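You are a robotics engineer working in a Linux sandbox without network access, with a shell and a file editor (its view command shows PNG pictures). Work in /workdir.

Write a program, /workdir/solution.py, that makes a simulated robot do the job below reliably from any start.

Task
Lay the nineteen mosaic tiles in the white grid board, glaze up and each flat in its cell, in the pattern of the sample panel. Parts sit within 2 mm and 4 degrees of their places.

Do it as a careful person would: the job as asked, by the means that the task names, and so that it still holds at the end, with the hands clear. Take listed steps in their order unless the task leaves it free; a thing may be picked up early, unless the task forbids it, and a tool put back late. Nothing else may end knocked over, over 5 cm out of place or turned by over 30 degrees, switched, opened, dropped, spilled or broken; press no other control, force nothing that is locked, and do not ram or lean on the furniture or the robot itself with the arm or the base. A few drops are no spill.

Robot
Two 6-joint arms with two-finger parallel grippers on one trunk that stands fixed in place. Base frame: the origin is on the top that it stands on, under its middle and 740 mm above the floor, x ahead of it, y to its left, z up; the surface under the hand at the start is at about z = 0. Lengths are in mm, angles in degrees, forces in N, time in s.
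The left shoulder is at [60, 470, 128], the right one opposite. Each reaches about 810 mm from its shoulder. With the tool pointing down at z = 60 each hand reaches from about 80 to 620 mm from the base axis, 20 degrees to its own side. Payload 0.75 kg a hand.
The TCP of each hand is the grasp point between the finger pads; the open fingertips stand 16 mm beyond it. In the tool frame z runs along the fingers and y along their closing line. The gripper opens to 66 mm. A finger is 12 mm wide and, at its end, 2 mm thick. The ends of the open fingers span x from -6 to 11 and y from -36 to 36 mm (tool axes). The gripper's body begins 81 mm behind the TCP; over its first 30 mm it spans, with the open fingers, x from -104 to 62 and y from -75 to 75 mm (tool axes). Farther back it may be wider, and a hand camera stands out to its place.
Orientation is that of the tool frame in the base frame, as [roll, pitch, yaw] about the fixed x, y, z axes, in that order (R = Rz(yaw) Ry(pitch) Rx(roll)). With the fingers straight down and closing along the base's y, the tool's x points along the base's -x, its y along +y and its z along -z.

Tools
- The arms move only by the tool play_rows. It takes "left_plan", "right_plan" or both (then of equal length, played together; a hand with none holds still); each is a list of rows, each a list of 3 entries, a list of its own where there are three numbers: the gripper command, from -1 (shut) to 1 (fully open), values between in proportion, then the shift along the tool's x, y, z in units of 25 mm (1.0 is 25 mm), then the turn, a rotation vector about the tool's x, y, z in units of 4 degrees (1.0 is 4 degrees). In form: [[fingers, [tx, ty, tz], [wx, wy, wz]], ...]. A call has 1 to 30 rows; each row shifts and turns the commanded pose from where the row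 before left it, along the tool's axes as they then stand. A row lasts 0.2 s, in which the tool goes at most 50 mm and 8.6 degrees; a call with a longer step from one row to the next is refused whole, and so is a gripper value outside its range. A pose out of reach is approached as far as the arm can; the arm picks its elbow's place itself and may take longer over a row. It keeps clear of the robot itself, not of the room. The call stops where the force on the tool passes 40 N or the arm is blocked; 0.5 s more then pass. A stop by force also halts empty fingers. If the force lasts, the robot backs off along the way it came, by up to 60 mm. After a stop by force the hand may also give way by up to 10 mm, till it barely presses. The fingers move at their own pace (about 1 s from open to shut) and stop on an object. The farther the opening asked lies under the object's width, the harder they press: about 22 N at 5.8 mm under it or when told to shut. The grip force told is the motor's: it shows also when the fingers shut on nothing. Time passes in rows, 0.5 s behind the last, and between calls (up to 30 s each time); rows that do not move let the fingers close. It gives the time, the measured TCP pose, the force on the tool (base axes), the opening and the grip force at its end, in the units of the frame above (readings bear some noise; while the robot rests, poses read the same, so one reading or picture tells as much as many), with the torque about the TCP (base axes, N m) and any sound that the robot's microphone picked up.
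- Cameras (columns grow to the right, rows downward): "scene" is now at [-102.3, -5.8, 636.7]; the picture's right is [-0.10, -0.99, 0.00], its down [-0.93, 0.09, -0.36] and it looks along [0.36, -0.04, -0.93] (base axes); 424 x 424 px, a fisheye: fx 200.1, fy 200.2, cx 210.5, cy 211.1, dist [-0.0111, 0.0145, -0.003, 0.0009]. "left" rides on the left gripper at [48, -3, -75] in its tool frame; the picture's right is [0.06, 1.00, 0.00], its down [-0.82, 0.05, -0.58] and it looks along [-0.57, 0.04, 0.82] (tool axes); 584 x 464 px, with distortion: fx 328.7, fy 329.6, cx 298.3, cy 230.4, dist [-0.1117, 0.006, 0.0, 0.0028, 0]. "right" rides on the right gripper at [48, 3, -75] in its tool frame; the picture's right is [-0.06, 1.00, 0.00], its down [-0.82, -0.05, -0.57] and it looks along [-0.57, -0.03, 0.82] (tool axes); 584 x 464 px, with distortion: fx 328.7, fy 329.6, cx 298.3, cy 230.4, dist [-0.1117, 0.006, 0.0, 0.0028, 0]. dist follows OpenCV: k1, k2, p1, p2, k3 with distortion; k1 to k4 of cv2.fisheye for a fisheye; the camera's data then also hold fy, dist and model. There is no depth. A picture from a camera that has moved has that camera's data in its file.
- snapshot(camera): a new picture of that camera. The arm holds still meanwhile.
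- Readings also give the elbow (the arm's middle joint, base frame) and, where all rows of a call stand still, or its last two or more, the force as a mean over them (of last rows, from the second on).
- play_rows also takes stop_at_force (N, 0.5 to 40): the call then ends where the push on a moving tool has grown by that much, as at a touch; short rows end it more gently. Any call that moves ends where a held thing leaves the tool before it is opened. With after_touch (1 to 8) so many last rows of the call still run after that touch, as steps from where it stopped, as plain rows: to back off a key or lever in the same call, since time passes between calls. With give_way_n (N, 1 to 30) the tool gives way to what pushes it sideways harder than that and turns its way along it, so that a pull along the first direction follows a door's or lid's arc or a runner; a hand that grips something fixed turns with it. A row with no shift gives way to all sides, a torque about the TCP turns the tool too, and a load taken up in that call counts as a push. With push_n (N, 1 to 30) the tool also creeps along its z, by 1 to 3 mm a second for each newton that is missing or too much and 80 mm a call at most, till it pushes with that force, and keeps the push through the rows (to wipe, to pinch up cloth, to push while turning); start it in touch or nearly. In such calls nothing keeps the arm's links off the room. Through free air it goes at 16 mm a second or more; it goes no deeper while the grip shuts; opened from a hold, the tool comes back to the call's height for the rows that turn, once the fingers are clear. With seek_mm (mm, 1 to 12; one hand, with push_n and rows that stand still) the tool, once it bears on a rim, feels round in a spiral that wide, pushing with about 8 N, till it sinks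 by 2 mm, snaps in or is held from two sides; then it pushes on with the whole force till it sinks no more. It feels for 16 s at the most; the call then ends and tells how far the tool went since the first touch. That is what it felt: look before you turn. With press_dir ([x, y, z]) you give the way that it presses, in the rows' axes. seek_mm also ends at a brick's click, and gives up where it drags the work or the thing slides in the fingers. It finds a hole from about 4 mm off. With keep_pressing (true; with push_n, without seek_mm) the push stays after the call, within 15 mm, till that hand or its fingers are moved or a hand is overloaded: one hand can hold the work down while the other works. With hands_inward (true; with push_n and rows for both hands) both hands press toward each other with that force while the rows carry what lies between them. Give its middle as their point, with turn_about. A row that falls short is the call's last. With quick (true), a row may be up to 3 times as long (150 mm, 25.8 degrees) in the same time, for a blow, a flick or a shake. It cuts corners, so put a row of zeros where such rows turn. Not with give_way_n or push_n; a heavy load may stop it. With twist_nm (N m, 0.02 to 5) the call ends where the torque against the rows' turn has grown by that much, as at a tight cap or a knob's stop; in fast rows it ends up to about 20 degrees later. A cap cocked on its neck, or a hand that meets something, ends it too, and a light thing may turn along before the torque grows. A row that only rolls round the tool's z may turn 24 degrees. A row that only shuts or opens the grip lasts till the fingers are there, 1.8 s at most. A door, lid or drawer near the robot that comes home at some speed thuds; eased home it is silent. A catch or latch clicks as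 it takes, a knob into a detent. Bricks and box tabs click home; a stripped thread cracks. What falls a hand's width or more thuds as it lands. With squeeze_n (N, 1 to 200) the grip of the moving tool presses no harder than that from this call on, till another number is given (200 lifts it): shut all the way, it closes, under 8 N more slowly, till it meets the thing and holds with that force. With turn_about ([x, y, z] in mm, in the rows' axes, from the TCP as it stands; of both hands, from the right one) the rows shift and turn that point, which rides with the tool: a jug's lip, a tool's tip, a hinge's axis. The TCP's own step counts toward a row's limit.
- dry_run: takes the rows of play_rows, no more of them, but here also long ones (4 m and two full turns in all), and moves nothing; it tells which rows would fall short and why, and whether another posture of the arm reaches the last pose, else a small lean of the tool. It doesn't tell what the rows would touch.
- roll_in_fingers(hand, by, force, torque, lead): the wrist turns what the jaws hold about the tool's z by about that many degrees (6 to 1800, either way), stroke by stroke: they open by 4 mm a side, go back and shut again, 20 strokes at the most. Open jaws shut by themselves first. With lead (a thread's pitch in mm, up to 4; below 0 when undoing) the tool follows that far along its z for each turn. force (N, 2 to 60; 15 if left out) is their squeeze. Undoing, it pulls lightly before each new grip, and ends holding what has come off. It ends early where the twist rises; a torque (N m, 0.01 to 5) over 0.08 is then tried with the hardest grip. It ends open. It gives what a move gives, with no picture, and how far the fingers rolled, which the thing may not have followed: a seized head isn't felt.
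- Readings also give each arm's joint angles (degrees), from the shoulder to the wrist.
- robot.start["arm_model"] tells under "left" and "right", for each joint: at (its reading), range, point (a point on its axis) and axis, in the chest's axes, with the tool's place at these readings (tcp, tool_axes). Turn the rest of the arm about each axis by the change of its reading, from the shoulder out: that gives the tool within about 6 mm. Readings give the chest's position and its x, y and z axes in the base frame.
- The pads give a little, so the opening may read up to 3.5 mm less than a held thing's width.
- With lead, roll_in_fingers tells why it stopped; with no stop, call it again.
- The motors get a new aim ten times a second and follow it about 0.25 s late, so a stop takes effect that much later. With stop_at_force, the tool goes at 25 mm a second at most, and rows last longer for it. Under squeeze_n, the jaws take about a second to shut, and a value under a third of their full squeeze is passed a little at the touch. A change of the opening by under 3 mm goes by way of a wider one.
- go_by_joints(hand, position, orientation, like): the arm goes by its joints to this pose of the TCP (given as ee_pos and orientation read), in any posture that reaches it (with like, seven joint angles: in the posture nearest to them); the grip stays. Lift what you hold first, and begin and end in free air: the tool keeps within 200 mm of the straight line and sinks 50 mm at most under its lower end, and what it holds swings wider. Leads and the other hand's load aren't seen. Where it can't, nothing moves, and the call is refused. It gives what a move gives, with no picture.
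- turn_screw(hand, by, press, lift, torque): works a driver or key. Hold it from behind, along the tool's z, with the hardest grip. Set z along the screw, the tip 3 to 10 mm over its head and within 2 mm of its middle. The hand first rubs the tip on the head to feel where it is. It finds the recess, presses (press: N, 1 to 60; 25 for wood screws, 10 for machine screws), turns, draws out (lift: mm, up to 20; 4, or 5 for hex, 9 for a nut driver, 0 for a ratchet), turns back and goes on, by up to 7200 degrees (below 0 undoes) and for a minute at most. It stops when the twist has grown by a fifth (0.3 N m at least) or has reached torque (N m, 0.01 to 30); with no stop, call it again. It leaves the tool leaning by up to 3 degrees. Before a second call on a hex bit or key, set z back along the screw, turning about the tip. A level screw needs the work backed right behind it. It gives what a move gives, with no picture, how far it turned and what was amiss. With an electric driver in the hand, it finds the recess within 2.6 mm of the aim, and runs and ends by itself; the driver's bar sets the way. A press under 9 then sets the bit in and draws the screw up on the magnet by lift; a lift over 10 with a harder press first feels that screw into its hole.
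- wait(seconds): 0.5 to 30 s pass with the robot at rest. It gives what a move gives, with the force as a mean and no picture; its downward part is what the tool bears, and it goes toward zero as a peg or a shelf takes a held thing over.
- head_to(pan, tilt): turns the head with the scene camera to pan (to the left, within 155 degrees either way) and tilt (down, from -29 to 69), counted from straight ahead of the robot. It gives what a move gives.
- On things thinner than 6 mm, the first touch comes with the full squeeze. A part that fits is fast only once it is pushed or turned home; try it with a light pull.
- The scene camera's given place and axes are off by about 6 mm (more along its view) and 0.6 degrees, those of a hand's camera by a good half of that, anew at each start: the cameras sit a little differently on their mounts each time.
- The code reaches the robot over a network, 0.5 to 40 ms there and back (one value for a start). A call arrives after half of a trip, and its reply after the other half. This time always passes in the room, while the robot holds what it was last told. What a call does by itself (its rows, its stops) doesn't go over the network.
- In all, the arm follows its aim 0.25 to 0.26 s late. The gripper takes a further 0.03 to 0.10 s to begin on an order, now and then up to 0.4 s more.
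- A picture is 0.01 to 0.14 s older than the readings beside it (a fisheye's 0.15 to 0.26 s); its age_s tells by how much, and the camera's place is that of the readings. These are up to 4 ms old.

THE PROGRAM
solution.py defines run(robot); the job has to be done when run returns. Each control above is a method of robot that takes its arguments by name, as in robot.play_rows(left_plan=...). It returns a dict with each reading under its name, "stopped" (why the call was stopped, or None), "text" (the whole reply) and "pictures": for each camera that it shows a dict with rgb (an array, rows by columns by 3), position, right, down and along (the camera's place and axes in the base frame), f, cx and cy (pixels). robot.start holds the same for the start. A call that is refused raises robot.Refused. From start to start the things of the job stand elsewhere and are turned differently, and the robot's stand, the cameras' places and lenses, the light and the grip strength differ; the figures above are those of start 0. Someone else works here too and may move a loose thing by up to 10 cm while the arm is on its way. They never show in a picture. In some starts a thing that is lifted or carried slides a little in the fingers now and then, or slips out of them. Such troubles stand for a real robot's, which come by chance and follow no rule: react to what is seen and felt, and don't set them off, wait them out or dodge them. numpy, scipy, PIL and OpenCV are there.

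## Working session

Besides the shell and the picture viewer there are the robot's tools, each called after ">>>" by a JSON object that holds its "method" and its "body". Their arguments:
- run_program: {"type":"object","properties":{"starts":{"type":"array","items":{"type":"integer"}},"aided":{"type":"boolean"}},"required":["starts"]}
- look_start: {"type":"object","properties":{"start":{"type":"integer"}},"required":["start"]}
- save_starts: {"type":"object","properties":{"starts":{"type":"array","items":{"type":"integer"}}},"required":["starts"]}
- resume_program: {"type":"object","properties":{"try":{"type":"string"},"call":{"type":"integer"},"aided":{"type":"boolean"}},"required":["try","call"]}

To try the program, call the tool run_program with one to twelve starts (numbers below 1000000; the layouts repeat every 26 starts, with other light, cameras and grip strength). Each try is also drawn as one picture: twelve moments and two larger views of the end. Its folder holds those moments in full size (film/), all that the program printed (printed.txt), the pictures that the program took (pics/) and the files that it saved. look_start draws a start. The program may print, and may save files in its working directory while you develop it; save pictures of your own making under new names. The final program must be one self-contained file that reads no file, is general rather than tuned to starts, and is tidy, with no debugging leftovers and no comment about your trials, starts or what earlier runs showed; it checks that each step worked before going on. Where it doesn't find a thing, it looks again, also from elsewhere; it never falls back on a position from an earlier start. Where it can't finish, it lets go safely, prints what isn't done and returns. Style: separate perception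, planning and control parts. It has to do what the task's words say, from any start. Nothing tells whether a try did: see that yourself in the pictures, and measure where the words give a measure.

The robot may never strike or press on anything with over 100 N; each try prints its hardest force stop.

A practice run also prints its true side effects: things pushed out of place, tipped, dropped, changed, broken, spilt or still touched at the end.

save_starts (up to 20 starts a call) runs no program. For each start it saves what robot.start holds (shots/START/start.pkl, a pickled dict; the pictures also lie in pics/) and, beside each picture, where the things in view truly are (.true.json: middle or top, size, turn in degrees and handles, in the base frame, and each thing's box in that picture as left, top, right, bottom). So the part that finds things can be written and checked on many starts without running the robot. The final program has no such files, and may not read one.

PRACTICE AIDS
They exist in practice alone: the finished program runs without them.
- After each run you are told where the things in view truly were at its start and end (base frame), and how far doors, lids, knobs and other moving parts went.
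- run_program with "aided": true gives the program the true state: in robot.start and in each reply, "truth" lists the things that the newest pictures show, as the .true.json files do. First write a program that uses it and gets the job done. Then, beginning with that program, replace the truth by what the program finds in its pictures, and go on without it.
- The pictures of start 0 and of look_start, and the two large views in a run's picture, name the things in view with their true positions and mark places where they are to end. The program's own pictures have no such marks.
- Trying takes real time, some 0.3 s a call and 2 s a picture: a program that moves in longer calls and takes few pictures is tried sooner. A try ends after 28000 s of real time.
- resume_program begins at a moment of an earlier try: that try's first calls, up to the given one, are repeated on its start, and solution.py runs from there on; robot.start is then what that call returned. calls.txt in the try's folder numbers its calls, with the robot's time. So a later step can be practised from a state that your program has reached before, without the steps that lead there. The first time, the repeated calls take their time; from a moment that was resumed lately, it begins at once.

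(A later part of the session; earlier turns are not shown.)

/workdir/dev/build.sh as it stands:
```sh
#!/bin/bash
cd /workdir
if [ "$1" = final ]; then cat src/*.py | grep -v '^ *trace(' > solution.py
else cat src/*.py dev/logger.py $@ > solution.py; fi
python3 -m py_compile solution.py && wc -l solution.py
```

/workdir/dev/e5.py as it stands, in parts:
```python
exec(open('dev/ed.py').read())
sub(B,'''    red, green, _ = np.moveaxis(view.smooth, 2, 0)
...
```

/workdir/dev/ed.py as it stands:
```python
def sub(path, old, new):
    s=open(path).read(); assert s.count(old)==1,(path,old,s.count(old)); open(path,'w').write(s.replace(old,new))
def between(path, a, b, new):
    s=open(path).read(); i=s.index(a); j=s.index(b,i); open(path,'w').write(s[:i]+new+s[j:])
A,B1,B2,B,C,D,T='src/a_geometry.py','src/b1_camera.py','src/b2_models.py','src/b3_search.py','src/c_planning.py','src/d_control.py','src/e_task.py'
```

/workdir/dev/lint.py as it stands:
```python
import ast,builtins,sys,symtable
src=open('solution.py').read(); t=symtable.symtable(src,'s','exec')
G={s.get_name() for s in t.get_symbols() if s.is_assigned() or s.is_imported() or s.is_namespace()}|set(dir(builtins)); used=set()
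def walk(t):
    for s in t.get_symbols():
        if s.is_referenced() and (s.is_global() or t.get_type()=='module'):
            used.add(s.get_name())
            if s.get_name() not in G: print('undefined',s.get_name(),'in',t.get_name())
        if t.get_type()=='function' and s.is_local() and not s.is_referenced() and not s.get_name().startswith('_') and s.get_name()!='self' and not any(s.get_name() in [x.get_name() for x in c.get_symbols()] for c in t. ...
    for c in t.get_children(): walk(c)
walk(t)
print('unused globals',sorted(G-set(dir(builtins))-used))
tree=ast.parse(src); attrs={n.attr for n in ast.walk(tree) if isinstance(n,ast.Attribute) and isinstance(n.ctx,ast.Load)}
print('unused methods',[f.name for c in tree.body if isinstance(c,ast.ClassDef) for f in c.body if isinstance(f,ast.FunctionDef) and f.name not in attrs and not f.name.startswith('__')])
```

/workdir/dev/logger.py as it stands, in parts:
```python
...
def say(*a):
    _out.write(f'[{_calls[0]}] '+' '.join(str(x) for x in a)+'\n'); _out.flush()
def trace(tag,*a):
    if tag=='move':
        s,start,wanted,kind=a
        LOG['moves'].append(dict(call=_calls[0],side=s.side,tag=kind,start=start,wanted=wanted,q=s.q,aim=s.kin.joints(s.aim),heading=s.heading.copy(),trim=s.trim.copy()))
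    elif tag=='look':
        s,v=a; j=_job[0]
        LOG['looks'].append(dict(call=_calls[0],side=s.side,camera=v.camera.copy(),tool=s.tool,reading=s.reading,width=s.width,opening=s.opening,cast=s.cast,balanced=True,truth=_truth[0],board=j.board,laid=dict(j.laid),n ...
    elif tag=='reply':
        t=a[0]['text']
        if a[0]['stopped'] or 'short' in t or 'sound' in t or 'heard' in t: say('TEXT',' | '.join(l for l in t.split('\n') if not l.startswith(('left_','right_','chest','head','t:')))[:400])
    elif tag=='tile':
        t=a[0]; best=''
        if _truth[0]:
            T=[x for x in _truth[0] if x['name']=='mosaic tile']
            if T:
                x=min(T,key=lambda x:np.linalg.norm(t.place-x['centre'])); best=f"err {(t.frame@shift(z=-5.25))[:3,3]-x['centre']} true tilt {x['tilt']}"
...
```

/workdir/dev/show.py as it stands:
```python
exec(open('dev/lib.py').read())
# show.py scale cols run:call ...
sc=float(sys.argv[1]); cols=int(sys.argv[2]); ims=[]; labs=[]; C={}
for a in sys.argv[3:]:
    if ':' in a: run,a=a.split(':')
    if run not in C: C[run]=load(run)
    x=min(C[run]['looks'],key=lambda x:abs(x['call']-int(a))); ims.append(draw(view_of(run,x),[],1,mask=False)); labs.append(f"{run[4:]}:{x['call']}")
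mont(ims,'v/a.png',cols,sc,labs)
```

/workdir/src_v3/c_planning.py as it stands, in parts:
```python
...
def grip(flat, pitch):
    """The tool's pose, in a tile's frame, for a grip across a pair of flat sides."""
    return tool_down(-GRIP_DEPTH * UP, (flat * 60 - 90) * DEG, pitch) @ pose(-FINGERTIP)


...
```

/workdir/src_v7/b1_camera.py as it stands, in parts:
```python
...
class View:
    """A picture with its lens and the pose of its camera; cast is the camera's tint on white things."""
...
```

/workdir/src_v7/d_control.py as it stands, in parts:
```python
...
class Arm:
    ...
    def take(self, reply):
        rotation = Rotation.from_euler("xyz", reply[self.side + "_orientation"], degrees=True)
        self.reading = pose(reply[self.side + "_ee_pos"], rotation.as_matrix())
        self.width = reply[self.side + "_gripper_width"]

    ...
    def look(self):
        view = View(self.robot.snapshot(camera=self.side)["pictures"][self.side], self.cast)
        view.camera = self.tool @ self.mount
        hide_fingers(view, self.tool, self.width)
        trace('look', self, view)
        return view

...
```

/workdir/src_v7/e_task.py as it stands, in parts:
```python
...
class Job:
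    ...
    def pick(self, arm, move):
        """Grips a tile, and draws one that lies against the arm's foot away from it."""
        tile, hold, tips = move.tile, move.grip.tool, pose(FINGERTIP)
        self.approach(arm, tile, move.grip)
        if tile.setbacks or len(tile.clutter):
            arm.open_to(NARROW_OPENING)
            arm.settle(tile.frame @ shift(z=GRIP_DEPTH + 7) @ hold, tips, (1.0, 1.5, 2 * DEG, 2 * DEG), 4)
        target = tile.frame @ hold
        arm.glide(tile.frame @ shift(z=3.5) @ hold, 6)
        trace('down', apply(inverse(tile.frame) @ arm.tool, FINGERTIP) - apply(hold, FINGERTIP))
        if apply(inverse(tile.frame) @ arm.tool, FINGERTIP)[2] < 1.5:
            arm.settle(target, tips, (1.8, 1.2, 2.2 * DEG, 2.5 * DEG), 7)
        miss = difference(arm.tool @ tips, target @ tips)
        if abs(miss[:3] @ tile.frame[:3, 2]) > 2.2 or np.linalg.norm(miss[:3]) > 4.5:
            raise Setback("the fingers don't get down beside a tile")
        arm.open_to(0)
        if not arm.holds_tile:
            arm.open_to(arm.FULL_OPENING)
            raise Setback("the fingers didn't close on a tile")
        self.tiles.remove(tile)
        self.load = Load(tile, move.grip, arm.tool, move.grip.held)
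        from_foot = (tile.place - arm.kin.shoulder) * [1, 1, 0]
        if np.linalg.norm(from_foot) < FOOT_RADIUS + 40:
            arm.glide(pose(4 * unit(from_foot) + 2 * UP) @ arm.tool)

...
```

View /workdir/v/a.png

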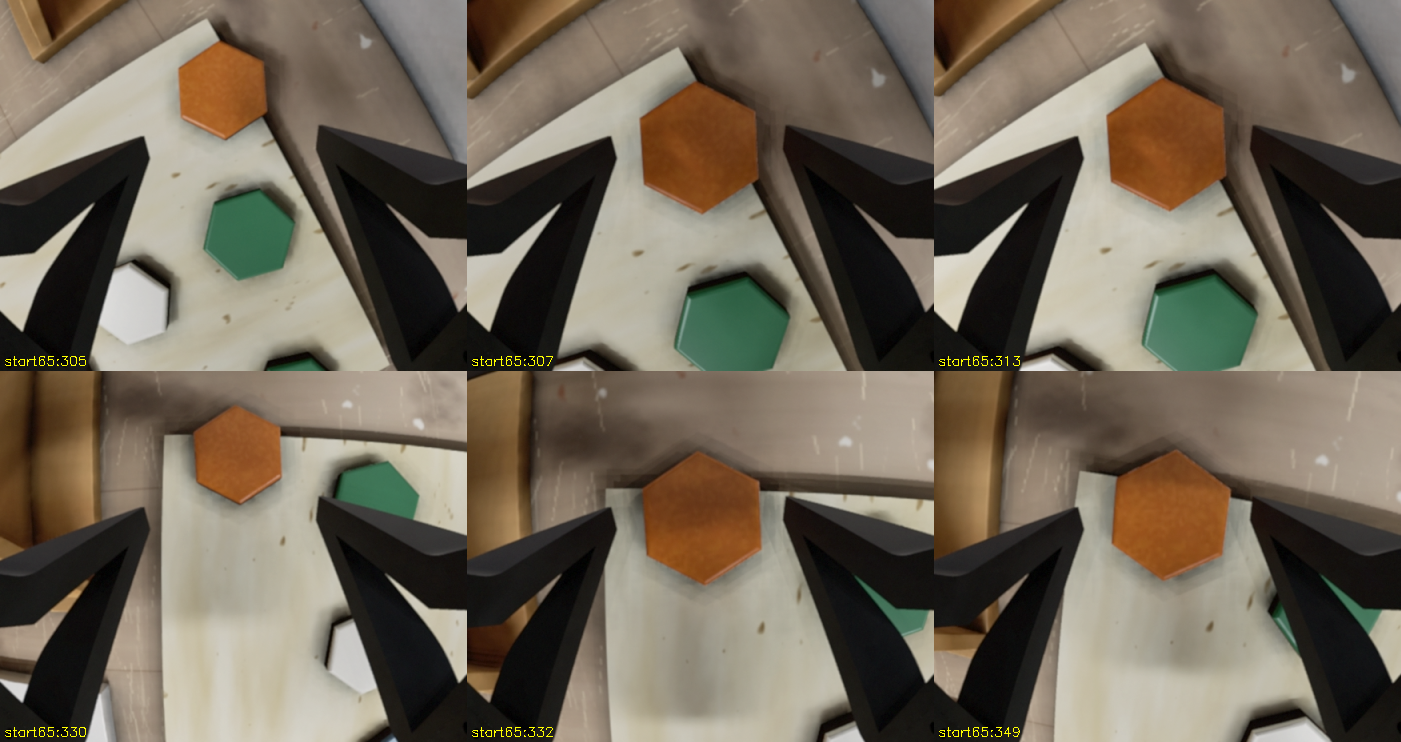

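```bash
cd /workdir && grep -B1 "fingers don't get down" runs/0{17,18,19,23,24,25}_start*/out.txt | grep -vE "SETBACK|^--" | sed 's/runs.//; s/.out.txt//' | cut -c1-110
```

```text
017_start51-[259]   settled 7 2.79 [ 0.1 -0.7 -3.4 -1.7  1.3 -1.2]
018_start24-[465]   settled 7 2.03 [-1.1 -0.  -2.4  0.6  2.1  1. ]
019_start16-[433]   down [1.6 0.3 7.2]
019_start16-[1878]   settled 7 3.9 [ 0.7  1.4 -4.7  1.9  1.1 -0.2]
019_start16-[1896]   settled 7 2.4 [-0.3  1.  -2.9  1.6  0.6 -0.2]
019_start16-[1913]   settled 7 2.25 [-0.7  0.6 -2.7  1.4  0.6 -0.1]
019_start16-[1931]   settled 7 3.67 [ 0.4  0.8 -4.4  1.5  1.4  0. ]
019_start20-[472]   settled 7 3.28 [ 1.7  0.3 -3.9  1.8  0.9  0.1]
019_start20-[489]   settled 7 2.25 [-0.3  0.3 -2.7  0.7  0.3  0.7]
019_start5-[1026]   down [ 0.5 -0.8 12.7]
023_start1-[95]   settled 7 1.93 [-0.7 -0.9 -2.3 -1.5  0.1 -1.2]
023_start2-[199]   down [ 3.7  0.2 14.2]
023_start3-[197]   down [ 2.2 -0.9 17.9]
024_start14-[231]   settled 7 1.89 [-0.3  0.3 -2.3  0.5 -0.7  0.8]
024_start14-[564]   down [ 1.1 -1.1  5.5]
024_start2-[585]   settled 7 4.1 [-1.1 -1.6 -4.9  0.1  0.6  0.7]
024_start20-[303]   down [-3.4  1.3  8.6]
024_start20-[320]   settled 7 1.88 [ 1.2 -1.8 -2.3 -2.4  0.3 -1.3]
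024_start20-[760]   settled 7 2.8 [ 1.2 -1.2 -3.4 -0.7  0.6 -0.2]
024_start22-[707]   settled 7 2.11 [-1.7  0.8 -2.5  0.5  1.3 -0.4]
024_start24-[258]   down [-0.1 -0.4  8.2]
024_start24-[270]   down [-0.2 -1.   7.1]
025_start65-[308]   down [3.2 2.4 8.8]
025_start65-[324]   settled 7 2.02 [-0.7  0.3 -2.4 -0.3  1.1  0.6]
025_start65-[343]   settled 7 1.92 [ 0.5  0.1 -2.3 -1.6 -1.4 -0.8]
025_start65-[395]   settled 7 1.97 [ 0.  -0.  -2.4 -0.4  0.2 -0.8]
025_start72-[300]   settled 7 4.9 [ 0.9  0.9 -5.9  2.4  0.8  1.1]
```

```bash
cd /workdir && f(){ awk -F'[][]' -v a=$2 -v b=$3 '$2>=a && $2<=b' runs/025_start$1/out.txt | grep -vE "board|opening|standing" | cut -c1-140; echo ------; }; f 72 262 277; f 70 360 385 | grep -v "d [3-5].. $"; f 74 480 494; rm -f v/a.png; python3 dev/show.py 0.8 3 025_start72:272 025_start72:277 025_start72:279 025_start70:365 025_start70:372 025_start70:375
```

```text
[264]   tile blue [ 455.9 -129.5   25.3] 0 d 159 
[264]   aim 1.4 1.4 0 0 0
[266]   near [ 0.8  1.6 -0. ] 0.1 [ 455.1 -130.    25.1]
[267]   down [-0.4 -1.   2.5]
[274]   settled 7 1.75 [-1.4  1.2 -2.1 -0.2  1.9  1.5]
[277]   held fit 0.17 0.47 34
[277] SETBACK lay: the tile in the fingers can't be made out
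------
[363]   merit 0.94 0.94
[363] SEATING 8 white [-0.4 -0.   0. ] [ 0.   0.  -0.1] 
[363] MOVE 12 left white [ 375.2 -111.2   17.8] tilt 35 grip 10 0.0 0 cell 5 cost 3.2
[365] SETBACK a tile is no longer where it was
[365] MOVE 12 right white [ 269.3 -344.8   25.4] tilt 0 grip 0 0.0 0 cell 5 cost 1.5
[370]   tile white [ 270.3 -345.5   24. ] 1 d 170 
[370]   aim 0.0 0.0 0 0 2
[372] SETBACK a tile can't be made out from close by
[373] MOVE 12 right white [ 270.3 -345.5   24. ] tilt 1 grip 0 0.0 0 cell 5 cost 3.5
[375] SETBACK a tile is no longer where it was
[375] MOVE 12 left white [512.5  76.1  16.9] tilt 39 grip 45 6 0 cell None cost 9.7
[380] SETBACK a tile is no longer where it was
------
[483]   tile blue [522.6 219.8  17.6] 15 d 164 
[483]   aim 5.4 inf 0 0 4
[485]   near [-0.2  0.9 -9.8] 16.9 [522.5 219.4  18.6]
[486]   down [ 2.9 -2.3 -6.5]
[488]   settled 2 0.6 [-1.   0.2 -0.  -0.9 -1.   0.4]
[491]   held fit 0.32 0.96 33
[491]   held tips [ 0.8 -0.  -5.4] pitch 16.1 roll -1.5 yaw 9.0 w 52.6
[491] SETBACK lay: a tile can't be laid the way it is held
[493]   held fit 0.97 0.97 33
[493]   held tips [ 0.8 -0.  -5.5] pitch 15.8 roll -1.5 yaw 9.1 w 52.6
[493] SETBACK lay: a tile can't be laid the way it is held
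[494]   held fit 0.97 0.97 33
[494]   held tips [ 0.8 -0.  -5.5] pitch 15.5 roll -1.5 yaw 9.2 w 52.6
[494] SETBACK lay: a tile can't be laid the way it is held
[494] SETBACK a tile can't be laid the way it is held
------
```

View /workdir/v/a.png

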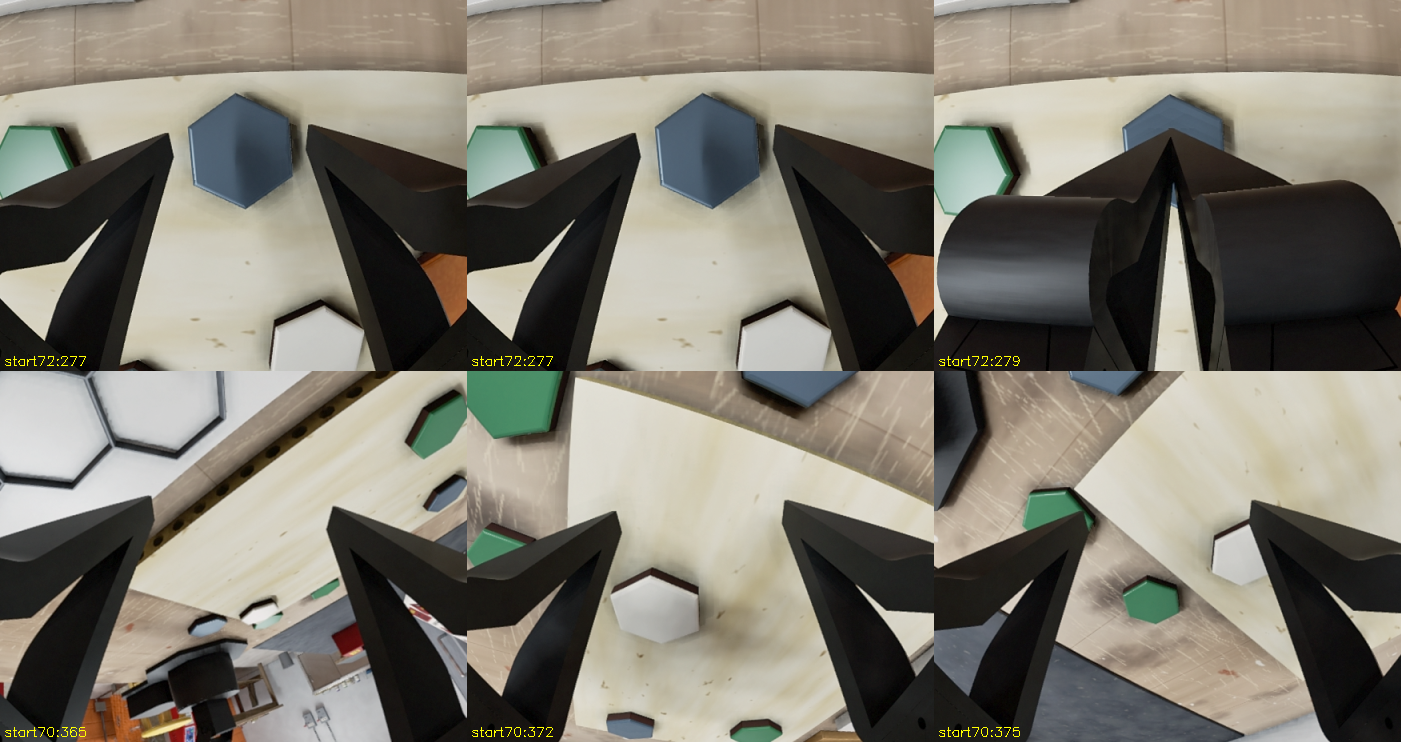

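```bash
cd /workdir && python3 - <<'EOF'
exec(open('dev/ed.py').read())
sub(D,'''        view = View(self.robot.snapshot(camera=self.side)["pictures"][self.side], self.cast)
''','''        reply = self.robot.snapshot(camera=self.side)
        trace('drift', self, reply)
        self.take(reply)
        view = View(reply["pictures"][self.side], self.cast)
''')
sub(T,"if abs(miss[:3] @ tile.frame[:3, 2]) > 2.2 or","if abs(miss[:3] @ tile.frame[:3, 2]) > 0.43 * move.grip.depth or")
sub('dev/logger.py',"    elif tag=='reply':","""    elif tag=='drift':
        s,r=a; d=np.array(r[s.side+'_ee_pos'])-s.reading[:3,3]; w=r[s.side+'_gripper_width']-s.width
        if np.abs(d).max()>0.25 or abs(w)>1: say('  drift',d,round(w,1))
    elif tag=='reply':""")
EOF
dev/build.sh; python3 dev/lint.py | grep -v "^unused [^gm]"
```

```text
2204 solution.py
unused globals ['cell', 'flat']
unused methods []
```

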